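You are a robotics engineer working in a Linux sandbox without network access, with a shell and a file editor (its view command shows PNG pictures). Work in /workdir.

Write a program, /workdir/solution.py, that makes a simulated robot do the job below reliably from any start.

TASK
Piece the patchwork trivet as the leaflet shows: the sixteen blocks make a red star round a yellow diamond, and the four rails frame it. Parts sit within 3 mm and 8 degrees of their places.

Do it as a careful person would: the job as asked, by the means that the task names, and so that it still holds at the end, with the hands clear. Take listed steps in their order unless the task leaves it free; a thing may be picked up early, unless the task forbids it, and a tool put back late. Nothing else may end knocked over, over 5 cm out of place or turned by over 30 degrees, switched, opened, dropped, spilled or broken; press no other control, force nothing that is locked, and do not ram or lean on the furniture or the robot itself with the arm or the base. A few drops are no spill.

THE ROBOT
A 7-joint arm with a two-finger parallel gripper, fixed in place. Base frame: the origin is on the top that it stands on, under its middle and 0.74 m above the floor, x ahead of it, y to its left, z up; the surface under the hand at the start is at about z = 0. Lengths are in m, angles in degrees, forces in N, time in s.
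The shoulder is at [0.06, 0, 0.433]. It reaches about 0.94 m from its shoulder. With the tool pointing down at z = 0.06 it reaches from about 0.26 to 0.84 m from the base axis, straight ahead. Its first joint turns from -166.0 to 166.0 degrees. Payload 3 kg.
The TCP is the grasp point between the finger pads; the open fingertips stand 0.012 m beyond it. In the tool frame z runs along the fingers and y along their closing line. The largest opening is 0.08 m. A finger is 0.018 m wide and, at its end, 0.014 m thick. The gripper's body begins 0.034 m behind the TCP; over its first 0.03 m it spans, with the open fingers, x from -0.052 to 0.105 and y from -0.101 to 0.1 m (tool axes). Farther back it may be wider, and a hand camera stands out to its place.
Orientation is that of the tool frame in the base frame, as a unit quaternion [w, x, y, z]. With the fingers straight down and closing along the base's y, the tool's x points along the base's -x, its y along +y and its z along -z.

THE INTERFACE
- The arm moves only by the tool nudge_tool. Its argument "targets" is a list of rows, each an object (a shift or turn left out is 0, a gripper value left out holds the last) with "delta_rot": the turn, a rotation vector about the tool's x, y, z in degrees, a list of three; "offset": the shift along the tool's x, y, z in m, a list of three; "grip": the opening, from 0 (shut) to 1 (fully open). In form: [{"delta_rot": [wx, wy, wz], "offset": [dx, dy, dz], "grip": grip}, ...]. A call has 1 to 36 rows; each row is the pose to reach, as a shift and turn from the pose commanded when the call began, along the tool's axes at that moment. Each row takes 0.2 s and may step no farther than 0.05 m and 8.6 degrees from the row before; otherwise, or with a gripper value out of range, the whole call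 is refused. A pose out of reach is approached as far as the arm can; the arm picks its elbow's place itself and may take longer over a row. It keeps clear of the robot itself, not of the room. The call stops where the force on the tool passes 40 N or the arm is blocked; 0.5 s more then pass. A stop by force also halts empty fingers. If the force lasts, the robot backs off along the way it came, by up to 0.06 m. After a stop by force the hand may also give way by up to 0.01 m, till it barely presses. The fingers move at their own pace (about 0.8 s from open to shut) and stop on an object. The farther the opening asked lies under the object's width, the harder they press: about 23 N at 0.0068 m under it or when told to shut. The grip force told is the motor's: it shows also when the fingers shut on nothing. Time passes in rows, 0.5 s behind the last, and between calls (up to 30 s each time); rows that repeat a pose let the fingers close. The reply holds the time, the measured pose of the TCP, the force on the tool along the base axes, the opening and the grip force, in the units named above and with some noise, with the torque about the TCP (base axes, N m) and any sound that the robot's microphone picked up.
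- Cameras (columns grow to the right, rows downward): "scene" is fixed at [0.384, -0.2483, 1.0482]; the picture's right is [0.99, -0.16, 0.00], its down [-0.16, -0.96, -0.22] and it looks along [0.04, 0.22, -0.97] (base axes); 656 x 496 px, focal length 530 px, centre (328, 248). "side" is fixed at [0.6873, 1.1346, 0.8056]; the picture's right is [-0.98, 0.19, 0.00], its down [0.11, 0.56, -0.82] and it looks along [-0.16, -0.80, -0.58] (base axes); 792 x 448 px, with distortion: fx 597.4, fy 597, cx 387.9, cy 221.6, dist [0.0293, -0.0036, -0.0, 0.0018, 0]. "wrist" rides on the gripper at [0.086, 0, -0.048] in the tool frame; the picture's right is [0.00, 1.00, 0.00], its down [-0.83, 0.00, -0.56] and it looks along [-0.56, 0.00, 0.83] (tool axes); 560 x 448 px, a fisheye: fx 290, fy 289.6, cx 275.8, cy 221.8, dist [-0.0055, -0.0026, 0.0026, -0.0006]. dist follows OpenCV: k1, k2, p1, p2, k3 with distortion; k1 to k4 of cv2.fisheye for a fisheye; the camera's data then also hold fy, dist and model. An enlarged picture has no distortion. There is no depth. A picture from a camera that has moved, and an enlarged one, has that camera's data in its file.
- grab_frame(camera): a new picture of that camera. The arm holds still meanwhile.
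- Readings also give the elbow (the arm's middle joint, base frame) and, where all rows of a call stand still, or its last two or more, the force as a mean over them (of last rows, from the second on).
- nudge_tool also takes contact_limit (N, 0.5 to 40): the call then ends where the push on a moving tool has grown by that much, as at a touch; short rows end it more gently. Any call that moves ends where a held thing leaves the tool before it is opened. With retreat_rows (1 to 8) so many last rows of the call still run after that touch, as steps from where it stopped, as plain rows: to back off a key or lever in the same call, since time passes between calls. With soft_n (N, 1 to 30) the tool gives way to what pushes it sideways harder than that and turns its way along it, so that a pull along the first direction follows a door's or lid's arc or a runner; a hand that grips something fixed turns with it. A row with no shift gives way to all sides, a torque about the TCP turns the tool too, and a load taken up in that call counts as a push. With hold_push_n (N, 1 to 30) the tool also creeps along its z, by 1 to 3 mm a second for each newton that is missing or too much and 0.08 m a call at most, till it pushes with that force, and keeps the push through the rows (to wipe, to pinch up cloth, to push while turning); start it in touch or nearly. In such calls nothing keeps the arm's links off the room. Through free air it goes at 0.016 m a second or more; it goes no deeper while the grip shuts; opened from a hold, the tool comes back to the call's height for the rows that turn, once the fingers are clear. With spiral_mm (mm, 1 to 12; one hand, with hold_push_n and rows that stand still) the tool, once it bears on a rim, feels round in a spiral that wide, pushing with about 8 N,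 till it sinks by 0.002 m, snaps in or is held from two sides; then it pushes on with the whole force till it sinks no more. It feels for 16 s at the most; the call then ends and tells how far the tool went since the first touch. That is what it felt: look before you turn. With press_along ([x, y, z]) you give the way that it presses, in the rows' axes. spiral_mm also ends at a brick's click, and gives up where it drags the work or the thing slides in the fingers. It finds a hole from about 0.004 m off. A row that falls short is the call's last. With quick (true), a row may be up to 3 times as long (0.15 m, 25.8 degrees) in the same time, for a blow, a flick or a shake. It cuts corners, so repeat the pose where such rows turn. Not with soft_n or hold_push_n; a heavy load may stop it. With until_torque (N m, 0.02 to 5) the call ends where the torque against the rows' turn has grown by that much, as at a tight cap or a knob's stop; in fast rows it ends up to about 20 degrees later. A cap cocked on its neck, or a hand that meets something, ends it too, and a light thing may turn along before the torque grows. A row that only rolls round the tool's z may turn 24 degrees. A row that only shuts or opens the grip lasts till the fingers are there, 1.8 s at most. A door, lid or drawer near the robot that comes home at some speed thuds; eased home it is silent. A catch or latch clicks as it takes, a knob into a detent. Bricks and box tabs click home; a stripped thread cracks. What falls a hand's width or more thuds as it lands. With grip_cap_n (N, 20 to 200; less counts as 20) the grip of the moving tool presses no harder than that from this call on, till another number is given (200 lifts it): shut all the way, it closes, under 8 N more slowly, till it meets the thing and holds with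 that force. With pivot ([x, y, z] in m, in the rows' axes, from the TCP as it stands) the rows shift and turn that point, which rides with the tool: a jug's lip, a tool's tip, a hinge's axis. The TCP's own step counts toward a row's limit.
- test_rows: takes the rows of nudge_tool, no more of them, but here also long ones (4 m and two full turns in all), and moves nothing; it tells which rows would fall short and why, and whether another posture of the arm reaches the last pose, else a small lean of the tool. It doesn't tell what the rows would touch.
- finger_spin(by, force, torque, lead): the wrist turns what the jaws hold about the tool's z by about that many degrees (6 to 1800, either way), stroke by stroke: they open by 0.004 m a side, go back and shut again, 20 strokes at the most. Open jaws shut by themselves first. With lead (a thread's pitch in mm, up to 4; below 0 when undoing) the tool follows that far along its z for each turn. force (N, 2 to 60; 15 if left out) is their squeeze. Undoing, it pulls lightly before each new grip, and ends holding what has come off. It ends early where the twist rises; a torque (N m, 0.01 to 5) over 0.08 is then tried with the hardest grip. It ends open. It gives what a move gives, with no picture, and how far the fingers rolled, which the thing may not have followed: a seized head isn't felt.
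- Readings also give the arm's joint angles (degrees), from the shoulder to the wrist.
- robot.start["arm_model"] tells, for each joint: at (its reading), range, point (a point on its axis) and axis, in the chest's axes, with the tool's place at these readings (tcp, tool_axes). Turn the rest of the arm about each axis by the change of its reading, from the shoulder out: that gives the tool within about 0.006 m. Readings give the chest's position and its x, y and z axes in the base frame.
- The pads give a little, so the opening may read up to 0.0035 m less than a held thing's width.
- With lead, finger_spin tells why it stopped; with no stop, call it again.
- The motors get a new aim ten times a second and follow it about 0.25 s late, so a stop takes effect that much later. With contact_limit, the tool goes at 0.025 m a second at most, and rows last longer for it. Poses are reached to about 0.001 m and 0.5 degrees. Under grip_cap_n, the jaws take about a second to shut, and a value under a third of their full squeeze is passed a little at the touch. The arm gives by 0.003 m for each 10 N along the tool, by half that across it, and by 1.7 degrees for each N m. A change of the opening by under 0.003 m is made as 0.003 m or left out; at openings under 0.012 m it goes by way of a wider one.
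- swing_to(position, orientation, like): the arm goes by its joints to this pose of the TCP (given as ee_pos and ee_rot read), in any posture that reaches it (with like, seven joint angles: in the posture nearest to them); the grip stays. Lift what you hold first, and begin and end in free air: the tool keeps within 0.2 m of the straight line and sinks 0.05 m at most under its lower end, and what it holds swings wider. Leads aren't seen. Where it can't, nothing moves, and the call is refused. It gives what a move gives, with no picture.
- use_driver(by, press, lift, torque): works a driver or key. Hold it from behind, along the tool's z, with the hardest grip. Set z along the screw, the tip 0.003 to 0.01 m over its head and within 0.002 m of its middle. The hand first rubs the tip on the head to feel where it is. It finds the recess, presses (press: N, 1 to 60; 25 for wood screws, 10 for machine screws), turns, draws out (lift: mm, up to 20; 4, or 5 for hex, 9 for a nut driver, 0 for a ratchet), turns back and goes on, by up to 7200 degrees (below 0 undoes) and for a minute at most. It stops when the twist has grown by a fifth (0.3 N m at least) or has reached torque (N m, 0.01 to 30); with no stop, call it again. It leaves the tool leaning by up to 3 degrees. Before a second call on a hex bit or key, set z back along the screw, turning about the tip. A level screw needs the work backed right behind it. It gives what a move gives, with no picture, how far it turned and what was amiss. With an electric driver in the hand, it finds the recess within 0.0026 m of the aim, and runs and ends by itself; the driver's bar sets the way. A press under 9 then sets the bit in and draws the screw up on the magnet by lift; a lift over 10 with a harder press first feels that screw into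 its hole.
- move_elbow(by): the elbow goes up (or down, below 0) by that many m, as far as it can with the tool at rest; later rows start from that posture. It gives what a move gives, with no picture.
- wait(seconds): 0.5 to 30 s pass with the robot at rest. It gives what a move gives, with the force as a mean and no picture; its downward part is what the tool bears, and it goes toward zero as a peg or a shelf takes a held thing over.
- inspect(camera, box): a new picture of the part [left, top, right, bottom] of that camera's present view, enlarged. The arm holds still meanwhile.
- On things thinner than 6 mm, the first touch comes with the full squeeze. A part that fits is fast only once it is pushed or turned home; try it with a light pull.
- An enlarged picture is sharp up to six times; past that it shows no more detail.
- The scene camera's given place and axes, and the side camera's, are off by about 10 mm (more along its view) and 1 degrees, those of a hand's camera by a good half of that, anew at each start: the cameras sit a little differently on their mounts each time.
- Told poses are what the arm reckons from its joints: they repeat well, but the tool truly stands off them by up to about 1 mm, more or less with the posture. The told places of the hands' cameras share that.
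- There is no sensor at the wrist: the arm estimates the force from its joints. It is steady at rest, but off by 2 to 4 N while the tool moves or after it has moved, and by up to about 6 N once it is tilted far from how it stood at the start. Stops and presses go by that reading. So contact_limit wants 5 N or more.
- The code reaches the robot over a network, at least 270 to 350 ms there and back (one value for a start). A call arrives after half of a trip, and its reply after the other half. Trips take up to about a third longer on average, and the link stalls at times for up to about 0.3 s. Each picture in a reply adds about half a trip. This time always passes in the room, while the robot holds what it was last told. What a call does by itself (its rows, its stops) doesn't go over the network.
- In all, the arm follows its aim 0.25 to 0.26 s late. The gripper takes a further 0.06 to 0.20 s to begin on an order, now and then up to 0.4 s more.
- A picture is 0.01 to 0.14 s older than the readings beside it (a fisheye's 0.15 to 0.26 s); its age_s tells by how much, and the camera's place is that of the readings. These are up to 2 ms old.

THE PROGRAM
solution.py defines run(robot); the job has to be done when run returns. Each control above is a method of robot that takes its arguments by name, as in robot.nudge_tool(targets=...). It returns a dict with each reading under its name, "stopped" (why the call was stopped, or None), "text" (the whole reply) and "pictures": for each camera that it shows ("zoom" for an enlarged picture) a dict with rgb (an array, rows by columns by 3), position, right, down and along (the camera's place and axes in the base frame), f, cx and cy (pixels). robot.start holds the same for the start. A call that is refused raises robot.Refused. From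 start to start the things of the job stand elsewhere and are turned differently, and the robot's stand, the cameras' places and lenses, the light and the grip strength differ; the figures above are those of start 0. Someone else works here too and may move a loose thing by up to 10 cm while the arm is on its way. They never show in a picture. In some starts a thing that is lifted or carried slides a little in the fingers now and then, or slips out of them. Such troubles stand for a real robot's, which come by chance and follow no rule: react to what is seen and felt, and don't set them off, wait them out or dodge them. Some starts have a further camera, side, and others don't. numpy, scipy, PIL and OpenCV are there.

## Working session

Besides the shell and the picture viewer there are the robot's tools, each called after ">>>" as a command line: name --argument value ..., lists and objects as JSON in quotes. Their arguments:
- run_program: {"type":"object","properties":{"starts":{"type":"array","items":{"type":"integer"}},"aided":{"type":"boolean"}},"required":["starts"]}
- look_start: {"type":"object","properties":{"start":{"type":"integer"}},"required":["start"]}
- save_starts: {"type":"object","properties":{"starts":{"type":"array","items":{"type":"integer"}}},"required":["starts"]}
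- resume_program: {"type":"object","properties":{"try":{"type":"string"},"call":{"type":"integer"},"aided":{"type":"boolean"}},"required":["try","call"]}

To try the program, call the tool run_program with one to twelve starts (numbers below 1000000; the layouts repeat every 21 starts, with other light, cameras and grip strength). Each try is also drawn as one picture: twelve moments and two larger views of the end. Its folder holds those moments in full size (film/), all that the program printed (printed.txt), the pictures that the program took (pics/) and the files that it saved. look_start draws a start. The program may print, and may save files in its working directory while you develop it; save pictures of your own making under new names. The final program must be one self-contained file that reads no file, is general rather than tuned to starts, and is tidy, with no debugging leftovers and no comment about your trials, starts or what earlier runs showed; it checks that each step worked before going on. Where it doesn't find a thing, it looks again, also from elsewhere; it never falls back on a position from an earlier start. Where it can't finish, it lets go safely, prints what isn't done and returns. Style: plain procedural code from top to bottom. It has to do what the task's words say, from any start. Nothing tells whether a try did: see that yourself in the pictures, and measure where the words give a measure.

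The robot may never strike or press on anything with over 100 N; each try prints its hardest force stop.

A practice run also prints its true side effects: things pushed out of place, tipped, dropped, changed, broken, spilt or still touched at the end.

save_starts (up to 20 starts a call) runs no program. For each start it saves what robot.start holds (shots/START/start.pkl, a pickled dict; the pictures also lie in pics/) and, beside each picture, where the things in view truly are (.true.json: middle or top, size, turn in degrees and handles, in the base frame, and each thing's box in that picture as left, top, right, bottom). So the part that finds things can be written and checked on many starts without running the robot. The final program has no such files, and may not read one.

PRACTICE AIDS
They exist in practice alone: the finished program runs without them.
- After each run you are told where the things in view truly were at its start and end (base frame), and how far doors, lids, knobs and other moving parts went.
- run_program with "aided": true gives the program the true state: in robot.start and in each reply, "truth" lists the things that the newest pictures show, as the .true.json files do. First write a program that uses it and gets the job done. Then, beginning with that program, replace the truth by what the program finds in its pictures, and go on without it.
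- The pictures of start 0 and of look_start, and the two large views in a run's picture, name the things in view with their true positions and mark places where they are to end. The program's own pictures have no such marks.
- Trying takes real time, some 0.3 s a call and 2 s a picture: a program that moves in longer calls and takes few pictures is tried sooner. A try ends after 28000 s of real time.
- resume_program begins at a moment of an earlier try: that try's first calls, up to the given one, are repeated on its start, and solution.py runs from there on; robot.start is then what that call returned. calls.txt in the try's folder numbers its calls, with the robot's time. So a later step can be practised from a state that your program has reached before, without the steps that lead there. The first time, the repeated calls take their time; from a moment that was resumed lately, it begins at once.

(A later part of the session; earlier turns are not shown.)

```bash
cd /workdir && cat src/c_board.py src/d_map.py
```

```text
# ---------------------------------------------------------------- the board

def seats():
    """Every part's kind and place on the board, in the leaflet's order (the board's +y is its top)."""
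    out = []
    for y in (1.5, 0.5, -0.5, -1.5):
        for x in (-1.5, -0.5, 0.5, 1.5):
            rim_x, rim_y = abs(x) > 1, abs(y) > 1
            kind = "cream" if rim_x and rim_y else "red" if rim_x or rim_y else "blue"
            corner = np.sign(x) * (-1 if rim_x else 1), np.sign(y) * (-1 if rim_y else 1)
            turn = np.degrees(np.arctan2(corner[1], corner[0])) - 45
            out.append({"kind": kind, "at": pose((x * PITCH, y * PITCH, BLOCK_THICK), (0, 0, turn)), "filled": False})
    for side in range(4):
        out.append({"kind": "rail", "at": spin(90 * side) @ pose((*RAIL_SEAT, RAIL_THICK)), "filled": False})
    return out


def free_pegs():
    pegs = []
    for seat in S["seats"]:
        if seat["filled"]:
            continue
        if seat["kind"] == "rail":
            pegs += [(carry(seat["at"], (x, 0, 0))[:2], TALL_PEG) for x in (-HOLE_X, HOLE_X)]
        else:
            pegs.append((seat["at"][:2, 3], SHORT_PEG))
    return pegs


def peg_outline(eye, at, radius, height, chamfer):
    """Points of a peg's outline as seen from the eye, all in the board's frame."""
    angles = np.linspace(0, 2 * np.pi, 36, endpoint=False)
    ring = np.column_stack([np.cos(angles), np.sin(angles), 0 * angles])
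    points = np.vstack([ring * r + (*at, z) for r, z in ((radius, 0), (radius, height - chamfer), (radius - chamfer, height))])
    sight = np.array([*at, height / 2]) - eye
    sight /= np.linalg.norm(sight)
    across = np.cross(sight, (0.001, 0, 1))
    across /= np.linalg.norm(across)
    outward = ring[::3] @ np.array([across, np.cross(sight, across), sight])
    rays = (points - eye) / ((points - eye) @ sight)[:, None]
    return np.stack([points[(rays @ outward.T).argmax(0)], np.cross(sight, outward), outward], 1)


def board_model(view):
    green = cv2.GaussianBlur(ratio(view["rgb"], 1, 0), (0, 0), 0.6)
    seam = segment((-PAINT_HALF, PAINT_HALF, 0), (PAINT_HALF, -PAINT_HALF, 0), (0.707, 0.707, 0), 10, 0.17)
    seams = [seam @ seat["at"][:3, :3].T + [seat["at"][:3, 3], (0, 0, 0), (0, 0, 0)]
             for seat in S["seats"] if seat["filled"] and seat["kind"] in ("red", "blue")]
    seams = [(np.concatenate(seams), colours_of(view), 2.5)] if seams else []

    def model(T):
        eye = carry(inverse(T), camera_of(view)[:3, 3])
        edges = [peg_outline(eye, at, *size) for at, size in free_pegs()]
        for side in range(0, 360, 90):
            if turned(eye, -side)[1] < BOARD_HALF - 0.005:
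                top = segment((-BOARD_HALF, BOARD_HALF, -0.0004), (BOARD_HALF, BOARD_HALF, -0.0004), (0, -1, 0), 24, 0.04)
                edges.append(turned(top, side))
        return [(np.concatenate(edges), green, 0.012)] + seams
    return model


def seated_boxes(T):
    return [box_of(seat["kind"], T @ seat["at"]) for seat in S["seats"] if seat["filled"]]


def board_pattern(step):
    """What the board should now look like from above: green, red and blue, and a rim that is not green."""
    n = int(0.135 / step)
    x, y = np.meshgrid(*[np.arange(-n, n + 1) * step] * 2)
    pattern = np.zeros((*x.shape, 3), np.float32)
    pattern[..., 0] = np.where(np.maximum(abs(x), abs(y)) < BOARD_HALF, 1, -1)
    for seat in S["seats"]:
        if seat["filled"]:
            local = carry(inverse(seat["at"]), np.stack([x, y, 0 * x], -1))
            hx, hy, _ = half_size(seat["kind"])
            covered = (abs(local[..., 0]) < hx) & (abs(local[..., 1]) < hy)
            pattern[covered] = -0.5
            if seat["kind"] in ("red", "blue"):
                pattern[covered & (local[..., 0] + local[..., 1] > 0), 1 if seat["kind"] == "red" else 2] = 1
    return pattern


def spot_board(view, near, half, yaws):
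    """Rough pose of the board within half of near, and how well it matches (1 is perfect)."""
    covered = np.mean([seat["filled"] for seat in S["seats"][:16]])
    step, plane = 0.004, pose((near[0], near[1], S["level"] + covered * BLOCK_THICK))
    rgb, valid = plan_view(view, plane, half + 0.17, step)
    colours = np.dstack([is_green(rgb), ratio(rgb, 0, 1) - ratio(rgb, 1, 2) > 0.17, ratio(rgb, 2, 0) > 0.1]) * valid[..., None]
    pattern = np.pad(board_pattern(step), ((8, 8), (8, 8), (0, 0)))
    middle, best = (len(pattern) - 1) / 2, (-np.inf, None)
    for yaw in yaws:
        rotated = cv2.warpAffine(pattern, cv2.getRotationMatrix2D((middle, middle), -yaw, 1), pattern.shape[:2])
        _, score, _, pixel = cv2.minMaxLoc(cv2.matchTemplate(colours.astype(np.float32), rotated, cv2.TM_CCORR))
        if score > best[0]:
            best = score, pose(plan_point(plane, rgb, step, np.add(pixel, middle)), (0, 0, yaw))
    return levelled(best[1], S["level"]), best[0] / pattern.clip(0).sum()


def fit_board(view, T, reaches, spread, boxes=()):
    seated = [(at, low, high - (0, 0, 0.0022)) for at, low, high in seated_boxes(T)]
    return fit_edges(view, T, board_model(view), reaches, spread, seated + list(boxes))


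def solve_mount(views, boards):
    """The camera's mounting for which all views agree on one level board at the known height."""
    corners = np.array([(x, y, 0) for x in (-0.08, 0.08) for y in (-0.08, 0.08)])
    in_camera = [carry(inverse(camera_of(v)) @ T, corners) for v, T in zip(views, boards)]

    def unpack(x):
        return pose(x[:3], x[3:6]), pose((x[6], x[7], S["level"]), (0, 0, x[8]))

    def misfit(x):
        mount, board = unpack(x)
        gaps = [carry(v["told"] @ mount, c) - carry(board, corners) for v, c in zip(views, in_camera)]
        return np.concatenate([np.ravel(gaps) / 0.0005, x[:3] / 0.01, x[3:6] / 0.6])

    result = least_squares(misfit, [0, 0, 0, 0, 0, 0, *boards[0][:2, 3], yaw_of(boards[0])], loss="soft_l1", x_scale="jac")
    return (*unpack(result.x), 0.0005 * np.sqrt(np.mean(result.fun[:-6] ** 2)))


# ---------------------------------------------------------------- a height map of what stands about

MAP_HALF, MAP_STEP, GRID_CELLS = 1.2, 0.005, 260
LOW_TOP, UNSEEN_TOP = 0.036, 0.31  # the parts stay under the first; all else is taken to reach the second until mapped


def stereo_points(first, second):
    """Points on what two neighbouring views both show."""
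    a, b = camera_of(first)[:3, 3], camera_of(second)[:3, 3]
    base, step = np.linalg.norm(b - a), 0.0018
    along = (b - a) / base
    up = np.array([0, 0, 1]) - along[2] * along
    up /= np.linalg.norm(up)
    plane = np.eye(4)
    plane[:3, :3], plane[:3, 3] = np.column_stack([along, np.cross(up, along), up]), (a + b) / 2 - up * a[2]
    (left, valid_left), (right, valid_right) = (plan_view(v, plane, 0.56, step) for v in (first, second))
    matcher = cv2.StereoSGBM_create(-16, 112, 7, P1=1200, P2=9000, disp12MaxDiff=1, preFilterCap=31,
                                    uniquenessRatio=12, speckleWindowSize=250, speckleRange=1)
    shift = matcher.compute(left, right) / 16.0
    row, column = np.nonzero((shift > -15) & (cv2.erode(valid_left.astype(np.uint8), np.ones((9, 9))) > 0))
    shift = shift[row, column]
    keep = cv2.erode(valid_right.astype(np.uint8), np.ones((9, 9)))[row, np.clip(column - shift, 0, len(left) - 1).astype(int)] > 0
    middle = (len(left) - 1) / 2
    ground = carry(plane, np.column_stack([column - middle, row - middle, 0 * row]) * step)
    return (ground + (a - ground) * (shift * step / (shift * step + base))[:, None])[keep]


def level_out(points):
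    """The points shifted up or down so that the table among them lies at height 0."""
    low = points[np.abs(points[:, 2]) < 0.025][::7]
    if len(low) < 500:
        return points
    middle = low.mean(0)
    terms = np.column_stack([(low - middle)[:, :2], np.ones(len(low))])
    plane = np.array([0, 0, np.percentile(low[:, 2], 25)])
    for band in (0.005, 0.004, 0.003, 0.003, 0.002, 0.002):
        above = low[:, 2] - terms @ plane
        near = (above < band) & (above > -2 * band)
        plane += np.linalg.solve(terms[near].T @ terms[near] + np.diag([1, 1, 1]), terms[near].T @ above[near])
    return points - np.outer((points - middle)[:, :2] @ plane[:2] + plane[2], (0, 0, 1))


def map_cell(points):
    cell = ((points[..., :2] + MAP_HALF) / MAP_STEP).astype(int)
    return tuple(np.moveaxis(np.clip(cell, 0, int(2 * MAP_HALF / MAP_STEP) - 1), -1, 0))


def height_map(views):
    """Per cell, the greatest height that two pairs of views agree on, and the median over all pairs."""
    size = int(2 * MAP_HALF / MAP_STEP)
    layers = []
    for first, second in zip(views, views[1:]):
        points = level_out(stereo_points(first, second))
        layer = np.full((size, size), -1.0, np.float32)
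        np.maximum.at(layer, map_cell(points), points[:, 2])
        layers.append(ndimage.median_filter(layer, 3))
    layers = np.sort(layers, axis=0)
    count = np.maximum((layers > -1).sum(0), 2)
    return layers[-2], np.take_along_axis(layers, -(count[None] // 2) - 1, 0)[0]


def build_map(views):
    """Keep the heights, and a grid of distances to everything that is taller than the parts."""
    heights, surface = height_map(views)
    ticks = (np.arange(len(heights)) + 0.5) * MAP_STEP - MAP_HALF
    x, y = np.meshgrid(ticks, ticks, indexing="ij")
    heights[(x < PLATE[1][0] + 0.03) & (y > PLATE[0][1] - 0.03) & (y < PLATE[1][1] + 0.03)] = -1
    tall = ndimage.binary_opening(heights > LOW_TOP, np.ones((2, 2)))
    patches, _ = ndimage.label(tall)
    tall &= np.bincount(patches.ravel())[patches] > 30
    tops = np.where(tall, heights, 0)
    towering = ndimage.binary_opening(tops > 0.18, np.ones((3, 3)))
    tops[(heights == -1) & (ndimage.distance_transform_edt(~towering) * MAP_STEP < 0.07)] = 0.32
    corner = np.array(map_cell(S["board"][:3, 3])) - GRID_CELLS // 2
    corner = np.clip(corner, 0, len(heights) - GRID_CELLS)
    tops = tops[corner[0]:corner[0] + GRID_CELLS, corner[1]:corner[1] + GRID_CELLS]
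    solid = np.minimum(tops, 0.33)[..., None] > (np.arange(84) + 0.5) * MAP_STEP
    distance = ndimage.distance_transform_edt(~solid).astype(np.float32) - 0.5
    distance[solid] = 0.5 - ndimage.distance_transform_cdt(solid, "chessboard")[solid]
    surface[heights == -1] = -1
    S["floor"] = MAT_THICK * ndimage.binary_dilation((surface > MAT_THICK / 2) | (surface == -1), iterations=2)
    S.update(heights=surface, distances=distance * MAP_STEP, grid_origin=np.append(corner * MAP_STEP - MAP_HALF, 0) + MAP_STEP / 2)


def tall_distance(points):
    if "distances" not in S:
        return points[..., 2] - UNSEEN_TOP
    cells = np.moveaxis((points - S["grid_origin"]) / MAP_STEP, -1, 0)
    above = np.maximum(points[..., 2] - S["distances"].shape[2] * MAP_STEP, 0)
    return ndimage.map_coordinates(S["distances"], cells, order=1, mode="nearest") + above


def floor_distance(points):
    """Height above the table, or above a mat where there may be one."""
    return points[..., 2] - (S["floor"][map_cell(points)] if "floor" in S else MAT_THICK)


def in_sight(eye, point):
    """Whether nothing tall, nor the robot's stand, is between the eye and the point."""
    line = point + (eye - point) * np.linspace(0.06, 1, 40)[:, None]
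    return min(tall_distance(line).min() + 0.004, stand_distance(line).min()) > 0
```

```bash
cd /workdir && cat src/e_parts.py
```

```text
# ---------------------------------------------------------------- blocks and rails in pictures

def block_model(view, kind):
    colour = colours_of(view)
    a = PAINT_HALF if kind in ("red", "blue") else (PAINT_HALF + BLOCK_HALF) / 2
    sides = np.concatenate([turned(segment((-a, a, 0), (a, a, 0), (0, -1, 0), 14, 0.15), side) for side in range(0, 360, 90)])
    if kind in ("red", "blue"):
        sides = np.concatenate([sides, segment((-a, a, 0), (a, -a, 0), (0.707, 0.707, 0), 14, 0.15)])
    socket = [(circle(0, SOCKET_RADIUS), lightness(view["rgb"]), 0.04)] if kind == "blank" else []
    return lambda T: [(sides, colour, 2.5)] + socket


def colour_at(view, T, points, percentile=50):
    uv = project(view, carry(T, points))[None]
    seen = sample(usable_pixels(view), uv, cv2.INTER_NEAREST)[0] > 0
    return np.percentile(sample(view["rgb"], uv)[0][seen], percentile, axis=0) if seen.sum() > len(points) / 3 else None


def name_block(view, T):
    """The kind of the block whose top is at T, and T turned to its coloured corner; (None, T) if it is no block."""
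    patch = np.array([(x, y, 0) for y in (0.01, 0.014, 0.018) for x in np.linspace(0.005 - y, y - 0.005, 5)])
    quarters = [colour_at(view, T @ spin(90 * k), patch) for k in range(4)]
    if any(q is None for q in quarters):
        return None, T
    quarters = np.array(quarters, float)
    red, warm = ratio(quarters, 0, 1), ratio(quarters, 1, 2)
    for k in range(4):
        own, other = [k, k - 1], [k - 2, k - 3]
        if red[own].min() > red[other].max() + 0.08 and red[other].max() < 0.09 and warm[own].max() < 0.15 \
                and quarters[other, 1].min() > 1.2 * quarters[own, 1].max():
            return "red", T @ spin(90 * k)
        if warm[own].max() < -0.05 and red[own].max() < 0 and warm[other].min() > warm[own].max() + 0.2 and red[other].min() > -0.03:
            return "blue", T @ spin(90 * k)
    around, middle = colour_at(view, T, circle(0, 0.034)[:, 0]), colour_at(view, T, circle(0, 0.003)[:, 0], 15)
    if around is None or middle is None or np.ptp(red) > 0.05 or np.ptp(warm) > 0.08 or quarters[:, 1].min() < 0.65 * quarters[:, 1].max():
        return None, T
    if middle[1] < 0.7 * quarters[:, 1].min():
        return "blank" if -0.01 < red.mean() < 0.14 and 0.04 < warm.mean() < 0.3 else None, T
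    if -0.04 < red.mean() < 0.09 and -0.05 < warm.mean() < 0.2 and quarters[:, 1].mean() > 0.9 * around[1]:
        return "cream", T
    return None, T


def block_shapes(view, plane, half):
    """Rough poses of bright squares and of red or blue half squares of a block's size."""
    step = 0.001
    rgb, valid = plan_view(view, plane, half, step)
    rgb = cv2.GaussianBlur(rgb, (0, 0), 0.8)
    area = (2 * PAINT_HALF / step) ** 2
    layers = ((ratio(rgb, 0, 1), np.arange(0.12, 0.55, 0.06), 3), (ratio(rgb, 2, 0), np.arange(0.04, 0.45, 0.07), 3),
              (rgb.min(2), np.geomspace(55, 245, 14), 4))
    found = []
    for layer, levels, corners in layers:
        for level in levels:
            mask = cv2.morphologyEx(((layer > level) & valid).astype(np.uint8), cv2.MORPH_OPEN, np.ones((3, 3), np.uint8))
            for outline in cv2.findContours(mask, cv2.RETR_LIST, cv2.CHAIN_APPROX_SIMPLE)[0]:
                size = cv2.contourArea(outline)
                if not 0.55 < size / area * (2 if corners == 3 else 1) < 1.5:
                    continue
                if corners == 4:
                    centre, sides, turn = cv2.minAreaRect(outline)
                    fill = size / (sides[0] * sides[1]) if min(sides) > 0.72 * max(sides) else 0
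                else:
                    hull, tips = cv2.minEnclosingTriangle(outline.astype(np.float32))
                    tips = tips.reshape(3, 2)
                    lengths = np.linalg.norm(np.roll(tips, 1, 0) - np.roll(tips, 2, 0), axis=1)
                    a, b = np.delete(tips, lengths.argmax(), 0)
                    centre, turn = (a + b) / 2, np.degrees(np.arctan2(*(a - b)[::-1])) + 45
                    fill = size / hull if 1.15 < lengths.max() / lengths.min() < 1.8 else 0
                if fill > 0.8:
                    found.append((fill, pose(plan_point(plane, rgb, step, centre), (0, 0, turn + yaw_of(plane)))))
    shapes = []
    for _, T in sorted(found, key=lambda item: -item[0]):
        if all(apart(T, other) > 0.012 for other in shapes):
            shapes.append(T)
    return shapes


def rail_model(view):
    rgb, colour = cv2.GaussianBlur(view["rgb"], (0, 0), 0.6), colours_of(view)
    hue = np.dstack([ratio(rgb, 0, 2), ratio(rgb, 0, 1)])
    length, width = RAIL_HALF
    end = segment((length, -width, 0), (length, width, 0), (-1, 0, 0), 6, 0.23)
    side = segment((-length, width - 0.00015, 0), (length, width - 0.00015, 0), (0, -1, 0), 40, 0.03)
    foot = segment((-length, width, -RAIL_THICK), (length, width, -RAIL_THICK), (0, -1, 0), 30, 0.03)

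    def model(T):
        eye = carry(inverse(T), camera_of(view)[:3, 3])
        groups = []
        for turn, x in ((0, HOLE_X), (180, -HOLE_X)):
            groups.append((np.concatenate([turned(end, turn), turned(side, turn), circle(x, HOLE_RADIUS)]), colour, 2.0))
            if turned(eye, -turn)[1] > width + 0.004:
                groups.append((turned(foot, turn), hue, 0.01))
        return groups
    return model


def holed_shapes(view, plane, half):
    """Rough poses of rails (brown bars with two dark holes the right way apart) and of blanks (squares round one)."""
    step = 0.001
    rgb, valid = plan_view(view, plane, half, step)
    light = cv2.GaussianBlur(lightness(rgb), (0, 0), 1.3)
    depth = cv2.morphologyEx(light, cv2.MORPH_BLACKHAT, np.ones((13, 13), np.uint8))
    for kernel in (np.ones((1, 17), np.uint8), np.ones((17, 1), np.uint8), np.eye(13, dtype=np.uint8), np.eye(13, dtype=np.uint8)[::-1]):
        depth = np.minimum(depth, cv2.morphologyEx(light, cv2.MORPH_BLACKHAT, kernel))
    depth, brown = cv2.GaussianBlur(depth, (0, 0), 1.5), cv2.blur(ratio(rgb, 0, 1), (3, 3))
    spots = (depth > 0.16) & (depth == cv2.dilate(depth, np.ones((15, 15)))) & valid & (cv2.blur(brown, (17, 17)) > 0.01)
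    spots, shapes = np.argwhere(spots)[:, ::-1].astype(float), []
    smooth = cv2.GaussianBlur(rgb.astype(np.float32), (0, 0), 1.5)
    edges = np.minimum(np.linalg.norm(np.dstack(np.gradient(smooth, axis=(0, 1))), axis=2), 12)
    square = box_points((-BLOCK_HALF, -BLOCK_HALF, 0), (BLOCK_HALF, BLOCK_HALF, 0.001), 0.002) / step
    square = square[np.abs(square[:, :2]).max(1) > BLOCK_HALF / step - 0.1]
    squares = np.array([turned(square, turn)[:, :2] for turn in range(0, 90, 3)])
    for i, a in enumerate(spots):
        if np.ptp(sample(light, a + circle(0, 0.013 / step)[None, :, 0, :2])) < 0.3:
            turn = 3 * sample(edges, a + squares).mean(1).argmax()
            shapes.append(("blank", pose(plan_point(plane, rgb, step, a), (0, 0, turn + yaw_of(plane)))))
        for b in spots[:i][abs(np.linalg.norm(spots[:i] - a, axis=1) * step / (2 * HOLE_X) - 1) < 0.13]:
            line = (a + (b - a) * np.r_[-0.12:-0.06:3j, 0.08:0.92:30j, 1.06:1.12:3j][:, None])[None]
            if sample(brown, line).min() > 0.03 and np.ptp(sample(light, line)) < 0.8:
                turn = np.degrees(np.arctan2(*(b - a)[::-1]))
                shapes.append(("rail", pose(plan_point(plane, rgb, step, (a + b) / 2), (0, 0, turn + yaw_of(plane)))))
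    return shapes


def hole_contrast(view, T, x):
    """How much a rail's hole differs from the wood round it, nearly all the way round."""
    uv = project(view, carry(T, [circle(x, radius)[:, 0] for radius in (0.0028, 0.0062)]))
    inner, outer = np.log(sample(view["rgb"], uv) + np.float32(20))
    return np.percentile(np.linalg.norm(inner - outer, axis=1) * sample(usable_pixels(view), uv, cv2.INTER_NEAREST).all(0), 35)


def fit_part(view, kind, T, reaches, spread, slack=0.0002):
    """The part's pose near T, and how well it fits. A rail's sides fit anywhere along them, so a hole must show too."""
    T, share = fit_edges(view, T, rail_model(view) if kind == "rail" else block_model(view, kind), reaches, spread, (), slack)
    if kind == "rail" and max(hole_contrast(view, T, x) for x in (-HOLE_X, HOLE_X)) < 0.15:
        return T, 0.0
    return T, share


def along_sight(T, eye, rise):
    """T slid along the line of sight until its top has risen by so much."""
    ray = eye - T[:3, 3]
    return pose(ray * rise / (ray @ T[:3, 2])) @ T


def measure_part(view, kind, T):
    """The part of this kind near T as the picture shows it, or None if it is not there."""
    eye = camera_of(view)[:3, 3]
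    distance = np.linalg.norm(eye - T[:3, 3])
    reaches, spread = (0.005, 0.003, 0.0015), (0.01, 0.01, 0.01 if distance < 0.3 else 0.002)
    roll, slack = (0.3, 0.0011) if kind == "rail" else (10, 0.0004)
    flat, flat_share = fit_part(view, kind, levelled(T, T[2, 3]), reaches, (*spread, 0.01, 0.01, 10), slack)
    T, share = fit_part(view, kind, T, reaches, (*spread, roll, 10, 10), slack)
    if flat_share > share - (0.15 if kind == "rail" else 0.05):
        T, share = flat, max(share, flat_share)
    if share < 0.6 or not -0.008 < T[2, 3] - S["level"] < 0.05 or not in_sight(eye, T[:3, 3]):
        return None
    if kind != "rail":
        name, T = name_block(view, T)
        if name != kind:
            return None
    if distance > 0.2 and not over_board(kind, T):
        T = along_sight(T, eye, np.clip(T[2, 3], BLOCK_THICK, BLOCK_THICK + MAT_THICK) - T[2, 3])
    return {"kind": kind, "at": T, "doubt": distance / share, "eye": eye}


def over_board(kind, T):
    local = carry(inverse(S["board"]), part_points(kind, T))
    return np.abs(local[:, :2]).max(1).min() < BOARD_HALF - 0.006


def find_parts(view, near, half):
    """The blocks and rails that a picture shows within half of near, seated ones apart."""
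    plane = pose((near[0], near[1], S["level"] + 0.01))
    guesses = [name_block(view, T) for T in block_shapes(view, plane, half)]
    guesses += holed_shapes(view, plane, half + 0.08)
    parts = []
    for kind, T in guesses:
        part = kind and measure_part(view, kind, T)
        if part and not is_seated(part) and all(apart(part["at"], other["at"]) > 0.012 for other in parts):
            parts.append(part)
    return parts


def is_seated(part):
    """Whether a sighting is of a seated part, seen at a wrong distance at most, or of a pattern that seated parts make."""
    if any(box_distance(part["at"][:3, 3], *box) < 0.004 for box in seated_boxes(S["board"])):
        return True
    at = inverse(S["board"]) @ along_sight(part["at"], part["eye"], S["level"] + BLOCK_THICK - part["at"][2, 3])
    return any(seat["filled"] and seat["kind"] == part["kind"] and apart(at, seat["at"]) < 0.006
               and abs(wrap(yaw_of(at) - yaw_of(seat["at"]), 90)) < 6 for seat in S["seats"])


def agreed_parts(sightings):
    """The parts that several views agree on, each where their lines of sight meet."""
    parts = []
    for best in sorted(sightings, key=lambda part: part["doubt"]):
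        same = [part for part in sightings if part["kind"] == best["kind"] and apart(part["at"], best["at"]) < 0.016]
        if len(same) < 2 or any(apart(best["at"], part["at"]) < 0.02 for part in parts):
            continue
        weight = np.diag([0, 0, 0.03])
        total = weight @ (0, 0, S["level"] + 0.009)
        for part in same:
            ray = part["at"][:3, 3] - part["eye"]
            across = np.eye(3) - np.outer(ray, ray) / (ray @ ray)
            weight, total = weight + across, total + across @ part["eye"]
        at = pose(np.linalg.solve(weight, total), (0, 0, yaw_of(best["at"])))
        parts.append({"kind": best["kind"], "at": at, "doubt": 0.22})
    return parts


def remember(sightings):
    """Add the sightings to the list of loose parts, or bring its entries up to date."""
    for seen in sightings:
        known = [part for part in S["parts"] if apart(part["at"], seen["at"]) < 0.018]
        if not known:
            S["parts"].append(seen)
        elif seen["doubt"] < 1.1 * known[0]["doubt"] or seen["kind"] != known[0]["kind"] or apart(known[0]["at"], seen["at"]) > 0.008:
            known[0].update(seen)


def forget(part):
    S["parts"] = [other for other in S["parts"] if other is not part]
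```

```bash
cd /workdir && cat src/f_arm.py
```

```text
# ---------------------------------------------------------------- the arm's kinematics

def load_arm(start):
    model, chest = start["arm_model"], np.array(start["chest position"])
    points, axes = np.array(model["point"]) + chest, np.array(model["axis"])
    axes /= np.linalg.norm(axes, axis=1, keepdims=True)
    twists = np.zeros((7, 4, 4))
    for twist, point, axis in zip(twists, points, axes):
        twist[:3, :3], twist[:3, 3] = np.cross(np.eye(3), axis), np.cross(point, axis)
    tool = pose(model["tcp"] + chest)
    tool[:3, :3] = Rotation.from_matrix(np.transpose(model["tool_axes"])).as_matrix()
    wrist, forearm, across = points[4], -axes[4], axes[5]
    balls = [(4, wrist + forearm * a + across * b, r) for a, b, r in (
        (0, 0, 0.056), (0, 0.075, 0.058), (0.08, 0.09, 0.046), (0.16, 0.07, 0.05), (0.24, 0.01, 0.06), (0.33, 0, 0.062))]
    balls += [(6, carry(tool, at), r) for *at, r in (
        (0, 0, -0.14, 0.047), (0, 0, -0.2, 0.047), (0, 0, -0.255, 0.047), (0.03, -0.06, -0.135, 0.034))]
    S["arm"] = {"points": points, "axes": axes, "twists": twists, "tool": tool, "balls": balls,
                "at": np.array(model["at"]), "limits": np.transpose(model["range"])}


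def chain(joints):
    """For joint angles (N, 7): how each link has moved from the model's posture, and the hand's pose."""
    arm, T, links = S["arm"], np.eye(4), []
    for twist, angle in zip(arm["twists"], np.radians(joints - arm["at"]).T[..., None, None]):
        T = T @ (np.eye(4) + np.sin(angle) * twist + (1 - np.cos(angle)) * (twist @ twist))
        links.append(T)
    return links, T @ arm["tool"]


def solve_arm(hands, joints, elbow_up=False):
    """Joint angles near the given ones that reach the poses and keep off the limits, and which of them do."""
    arm = S["arm"]
    low, high = arm["limits"] + [[8], [-8]]
    upright = np.array([0, 0, 2e-5, 0, 0, 0, 0])
    for step in range(30):
        links, reached = chain(joints)
        turn = Rotation.from_matrix(hands[:, :3, :3] @ reached[:, :3, :3].transpose(0, 2, 1)).as_rotvec()
        error = np.hstack([hands[:, :3, 3] - reached[:, :3, 3], 0.3 * turn])
        axes = np.stack([T[:, :3, :3] @ axis for T, axis in zip(links, arm["axes"])], 1)
        points = np.stack([T[:, :3, :3] @ point + T[:, :3, 3] for T, point in zip(links, arm["points"])], 1)
        slopes = np.concatenate([np.cross(axes, reached[:, None, :3, 3] - points), 0.3 * axes], 2)
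        excess = np.radians(np.clip(joints, low, high) - joints)
        pull = upright * (elbow_up and step < 22)
        weight = 0.02 * (excess != 0) + pull + (2e-3 if step < 8 else 1e-4)
        wish = slopes @ error[..., None] + (0.02 * excess - pull * np.radians(joints))[..., None]
        change = np.linalg.solve(slopes @ slopes.transpose(0, 2, 1) + weight[..., None] * np.eye(7), wish)[..., 0]
        joints = joints + np.degrees(change) / np.maximum(1, np.abs(change).max(1, keepdims=True) / 0.4)
    return joints, (np.abs(error).max(1) < 0.001) & (np.abs(excess).max(1) < 0.06)


def first_guesses(hands):
    """Postures to solve from: the plain one, with the last joint wound either way, and the wrist flipped either way."""
    angle, guesses = azimuth(hands[:, :3, 3]), []
    for aside, flip, wound in ((0, 0, 20), (0, 0, -110), (20, 145, -45), (-20, -145, -45)):
        last = wrap(angle + aside + 180 - yaw_of(hands) - flip - wound / 2 + 22) + wound / 2 - 22
        guesses.append(np.column_stack(np.broadcast_arrays(angle + aside, 30, 0, 135, flip, 20, last)))
    return np.array(guesses, float)


# ---------------------------------------------------------------- room round the hand

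BODY_POINTS = np.vstack([box_points(low, high, 0.019) for low, high in HAND_BOXES])
FINGER_POINTS = np.vstack([box_points((-0.009, 0, -0.009), (0.009, 0.0145, TIP), 0.009),
                           box_points((-0.0105, 0.01, -0.034), (0.0105, 0.027, -0.017), 0.018)])


def part_points(kind, T):
    return carry(T, box_points(*box_of(kind, T)[1:], 0.015))


def stand_distance(points):
    column = np.hypot(radius_of(points), np.maximum(points[..., 2] - SHOULDER[2], 0)) - COLUMN_RADIUS
    pedestal = np.maximum(np.linalg.norm(points[..., :2], axis=-1) - PEDESTAL_RADIUS, points[..., 2] - PLATE[0][2])
    return np.minimum.reduce([box_distance(points, np.eye(4), *np.array(PLATE)), column, pedestal])


def board_boxes(board):
    boxes = [(board, np.array([-BOARD_HALF, -BOARD_HALF, -BOARD_THICK]), np.array([BOARD_HALF, BOARD_HALF, 0]))]
    for (x, y), (radius, height, _) in free_pegs():
        r = radius + 0.001
        boxes.append((board @ pose((x, y, 0)), np.array([-r, -r, 0]), np.array([r, r, height])))
    return boxes + seated_boxes(board)


def loose_boxes(but=None):
    boxes = (box_of(part["kind"], part["at"]) for part in S["parts"] if part is not but)
    return [(T, low - 0.0015, high + 0.0015) for T, low, high in boxes]


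def low_distance(points, boxes):
    """Distance from each point to the nearest of the boxes, where it is under 0.03."""
    flat = points.reshape(-1, 3)
    distance = np.full(len(flat), 0.03)
    index = np.flatnonzero(flat[:, 2] < 0.085)
    x, y = flat[index, 0], flat[index, 1]
    for T, low, high in boxes:
        reach = np.linalg.norm(low) + 0.03
        near = index[(abs(x - T[0, 3]) < reach) & (abs(y - T[1, 3]) < reach)]
        if len(near):
            distance[near] = np.minimum(distance[near], box_distance(flat[near], T, low, high))
    return distance.reshape(points.shape[:-1])


def hand_room(hands, opening, load=None, touching=False, target=None, board=None):
    """Spare room round the hand's body with its load, and round the fingers, for each pose.

    load holds points of the carried part in the hand's frame; when touching, it may rest on low things.
    target is the loose part that the fingers go for.
    """
    boxes = board_boxes(S["board"] if board is None else board) if "board" in S else []
    others = boxes + loose_boxes(target)
    wary = 0.0 if S["calibrated"] else 0.015
    points = carry_all(hands, BODY_POINTS)
    body = np.minimum.reduce([low_distance(points, boxes + loose_boxes()) - 0.004, floor_distance(points) - 0.004,
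                              tall_distance(points) - 0.007 - wary, stand_distance(points) - 0.004]).min(1)
    if load is not None:
        points = carry_all(hands, load)
        body = np.minimum(body, np.minimum(tall_distance(points) + 0.006 * touching, stand_distance(points) - 0.003).min(1))
        if not touching:
            body = np.minimum(body, np.minimum(low_distance(points, others), floor_distance(points)).min(1) - 0.004)
    finger = FINGER_POINTS + np.reshape(opening, (-1, 1, 1)) * (0, 0.5, 0)
    points = carry_all(hands, np.concatenate([finger, finger * (1, -1, 1)], 1))
    fingers = np.minimum.reduce([low_distance(points, others), points[..., 2],
                                 tall_distance(points) + 0.003 - wary, stand_distance(points) - 0.004]).min(1)
    return body, fingers


def arm_room(joints):
    links, _ = chain(joints)
    room = np.inf
    for link, centre, radius in S["arm"]["balls"]:
        points = links[link][:, :3, :3] @ centre + links[link][:, :3, 3]
        room = np.minimum(room, np.minimum(tall_distance(points) - 0.012, stand_distance(points)) - radius)
    return room


def rate_ways(ways, opening, load=None, target=None, board=None):
    """How awkward each way is (inf if it cannot be done), and the joint angles at its start.

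    A way is a few hand poses joined by straight moves, from free air down to the work.
    Poses that have failed before are shunned.
    """
    ways = np.asarray(ways)
    count = len(ways)
    opening = np.broadcast_to(opening, count)
    load = None if load is None else np.broadcast_to(load, (count, *load.shape[-2:]))
    body, fingers, alive = np.full(count, np.inf), np.full(count, np.inf), np.arange(count)
    cost, start = np.full(count, np.inf), np.zeros((count, 7))
    for k in reversed(range(ways.shape[1])):
        room = hand_room(ways[alive, k], opening[alive], None if load is None else load[alive], k > 0, target, board)
        body[alive], fingers[alive] = np.minimum(body[alive], room[0]), np.minimum(fingers[alive], room[1])
        alive = alive[(body[alive] > 0) & (fingers[alive] > 0)]
        if not len(alive):
            return cost, start
    guesses = first_guesses(ways[alive, -1])
    tiled = np.tile(ways[alive], (len(guesses), 1, 1, 1))
    joints, good = solve_arm(tiled[:, -1], guesses.reshape(-1, 7), elbow_up=True)
    room = arm_room(joints)
    for k in reversed(range(ways.shape[1] - 1)):
        before = joints
        joints, reached = solve_arm(tiled[:, k], joints)
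        good &= reached & (np.abs(joints - before).max(1) < 30)
        room = np.minimum(room, arm_room(joints))
    margin = np.abs(joints[:, None] - S["arm"]["limits"]).min((1, 2))
    posture = np.abs(joints[:, 2]) / 25 + np.abs(joints[:, 4]) / 100 + np.clip(1 - margin / 20, 0, 1) + np.clip(1 - room / 0.02, 0, 1)
    posture = np.where(good & (room > 0), posture, np.inf).reshape(len(guesses), -1)
    start[alive] = joints.reshape(len(guesses), -1, 7)[posture.argmin(0), np.arange(len(alive))]
    cost[alive] = posture.min(0) + np.clip(1 - body[alive] / 0.015, 0, 1) + np.clip(1 - fingers[alive] / 0.005, 0, 1)
    for shunned in S["shunned"]:
        gap = np.abs(ways - shunned)[..., :3, :]
        cost += 2.5 * ((gap[..., 3].max(-1) < 0.012) & (gap[..., :3].max((-2, -1)) < 0.15)).any(1)
    return cost, start


# ---------------------------------------------------------------- moving

def note(reply):
    """Keep a reply's readings, in the frame that the hand camera's places are told in. Returns why it stopped."""
    w, x, y, z = reply["ee_rot"]
    hand = pose(reply["ee_pos"] + S["shift"])
    hand[:3, :3] = Rotation.from_quat([x, y, z, w]).as_matrix()
    S.update(hand=hand, joints=np.array(reply["joint angles"]), opening=reply["grip_width"])
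    return reply["stopped"]


def rows_through(goals, step):
    rows, last = [], np.eye(4)
    for goal in inverse(S["hand"]) @ goals:
        leg = inverse(last) @ goal
        count = int(max(np.linalg.norm(leg[:3, 3]) / step, np.linalg.norm(rotation_of(leg)) / 6)) + 1
        for share in np.arange(1, count + 1) / count:
            T = last @ pose(leg[:3, 3] * share, rotation_of(leg) * share)
            rows.append({"offset": T[:3, 3].tolist(), "delta_rot": rotation_of(T).tolist()})
        last = goal
    return rows


def move(*goals, step=0.02, **options):
    """Straight moves through the goals. Returns why the arm stopped short, if it did."""
    rows = rows_through(goals, step)
    stopped = note(S["robot"].nudge_tool(targets=rows[:36], **options))
    return move(goals[-1], step=step, **options) if len(rows) > 36 and not stopped else stopped


def feel(goal, force=7, step=0.0022):
    """A slow straight move that ends at a touch."""
    return move(goal, step=step, contact_limit=force)


def set_grip(opening):
    return note(S["robot"].nudge_tool(targets=[{"grip": float(np.clip(opening / FULL_OPEN, 0, 1))}]))


def held_points():
    return part_points(S["held"]["kind"], S["held"]["at"]) if S["held"] else None


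def room_along(postures):
    """Least spare room while the joints go straight from each posture to the next."""
    steps = [np.linspace(a, b, int((np.abs(b - a) * (1, 1, 1, 1, 0.5, 0.5, 0.25)).max()) + 2) for a, b in zip(postures, postures[1:])]
    joints = np.vstack(steps)
    body, fingers = hand_room(chain(joints)[1], S["opening"], held_points())
    return min(body.min(), fingers.min() - 0.004, arm_room(joints).min())


def route(start, end, rise, middle, timing):
    """Postures from start to end on which the hand keeps its height.

    It may rise on the way, keep to a middle radius, and turn early or late (timing under or over 1).
    """
    a, b = chain(np.array([start, end]))[1][:, :3, 3]
    radii = radius_of(np.array([a, b]))
    legs = int(max(np.ptp(radii) / 0.15, abs(end[0] - start[0]) / 50, np.abs(end - start)[2:6].max() / 60)) + 1
    shares = np.linspace(0, 1, max(legs, 3 if middle or timing != 1 else 1) + 1)
    shares = shares if rise else shares[1:-1]
    if not len(shares):
        return [start, end]
    joints = start + (end - start) * shares[:, None]
    joints[:, 6] = start[6] + (end[6] - start[6]) * shares ** timing
    hands = chain(joints)[1]
    for hand, share in zip(hands, shares):
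        radius = middle if middle and 0 < share < 1 else radii[0] + share * (radii[1] - radii[0])
        hand[:3, 3] = polar(radius, azimuth(hand[:3, 3]), a[2] + share * (b[2] - a[2]) + rise)
    return [start, *solve_arm(hands, joints)[0], end]


def swing(hand, posture):
    x, y, z, w = Rotation.from_matrix(hand[:3, :3]).as_quat().tolist()
    stopped = note(S["robot"].swing_to(position=(hand[:3, 3] - S["shift"]).tolist(), orientation=[w, x, y, z], like=posture.tolist()))
    if stopped:
        raise RuntimeError(stopped)


def back_off():
    """Leave a cramped place by a short straight move, outwards or upwards. Returns whether there was room for one."""
    outward = np.array(polar(1, azimuth(S["hand"][:3, 3]), 0)) - (SHOULDER[0], 0, 0)
    steps = [(0.06, 0.015), (0.04, 0.04), (0, 0.05), (-0.04, 0.04)]
    for out, up in steps if radius_of(S["hand"][:3, 3]) < 0.4 else steps[::-1]:
        hands = np.array([pose((outward * out + (0, 0, up)) * share) @ S["hand"] for share in (0, 0.25, 0.5, 0.75, 1)])
        room = np.minimum(*hand_room(hands, S["opening"], held_points()))
        if room[1:].min() > min(room[0], 0.002) - 0.001:
            return not move(hands[-1], step=0.012, contact_limit=15)
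    return False


def travel(goal, joints):
    """Go through free air to the goal in the given posture, as low as there is room for and the arm allows."""
    rises = (0, 0.025, 0.06, 0.12, 0.2, 0.3)
    for attempt, lowest in enumerate((0, 1, 0, 2, 3)):
        if attempt in (2, 4):
            back_off()
        start = S["joints"]
        wanted = min(room_along([start, start]) - 0.002, room_along([joints, joints]) - 0.002, 0.006)
        routes = (route(start, joints, rise, middle, timing) for rise in rises[lowest:]
                  for middle in (None, 0.42, 0.32)[lowest % 2:] for timing in (1, 4, 0.25))
        postures = next((r for r in routes if room_along(r) > wanted), None)
        if postures is None:
            continue
        try:
            for posture, hand in zip(postures[1:], [*chain(np.array(postures))[1][1:-1], goal]):
                swing(hand, posture)
            return
        except S["robot"].Refused:
            continue
    S["shunned"].append(goal)
    raise RuntimeError("no free route")


def look(point=None, half=None):
    """A picture from the hand camera: all of it, or enlarged to what lies within half of the point."""
    if point is None:
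        picture = S["robot"].grab_frame(camera="wrist")["pictures"]["wrist"]
    else:
        lens = dict(S["lens"], told=S["hand"] @ camera_on_hand())
        rows, columns = lens["rgb"].shape[:2]
        centre = np.clip(project(lens, np.array(point)), 20, (columns - 20, rows - 20))
        span = max(47, lens["focal"][0] * np.arctan2(half, np.linalg.norm(camera_of(lens)[:3, 3] - point)))
        box = np.clip([centre - span, centre + span], 0, (columns, rows)).astype(int).ravel().tolist()
        picture = S["robot"].inspect(camera="wrist", box=box)["pictures"]["zoom"]
    view = make_view(picture, S["opening"])
    S["shift"] = S["shift"] + 0.15 * (view["hand"][:3, 3] - S["hand"][:3, 3])
    S["hand"] = view["hand"]
    return view


def viewing_pose(point, yaw, lean, distance):
    """The hand pose whose camera looks straight at the point."""
    hand = hand_pose((0, 0, 0), yaw, lean)
    return pose(point - carry(hand @ camera_on_hand(), (0, 0, distance))) @ hand


def go_to_best(hands, costs):
    """Travel to the handiest of the poses that the arm can get to. Returns whether it did."""
    awkward, joints = rate_ways(np.array(hands)[:, None], S["opening"], held_points())
    total = awkward + costs + np.abs(joints - S["joints"]).max(1) / 200
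    for index in np.argsort(total)[:4]:
        if np.isfinite(total[index]):
            try:
                travel(hands[index], joints[index])
                return True
            except RuntimeError:
                continue
    return False
```

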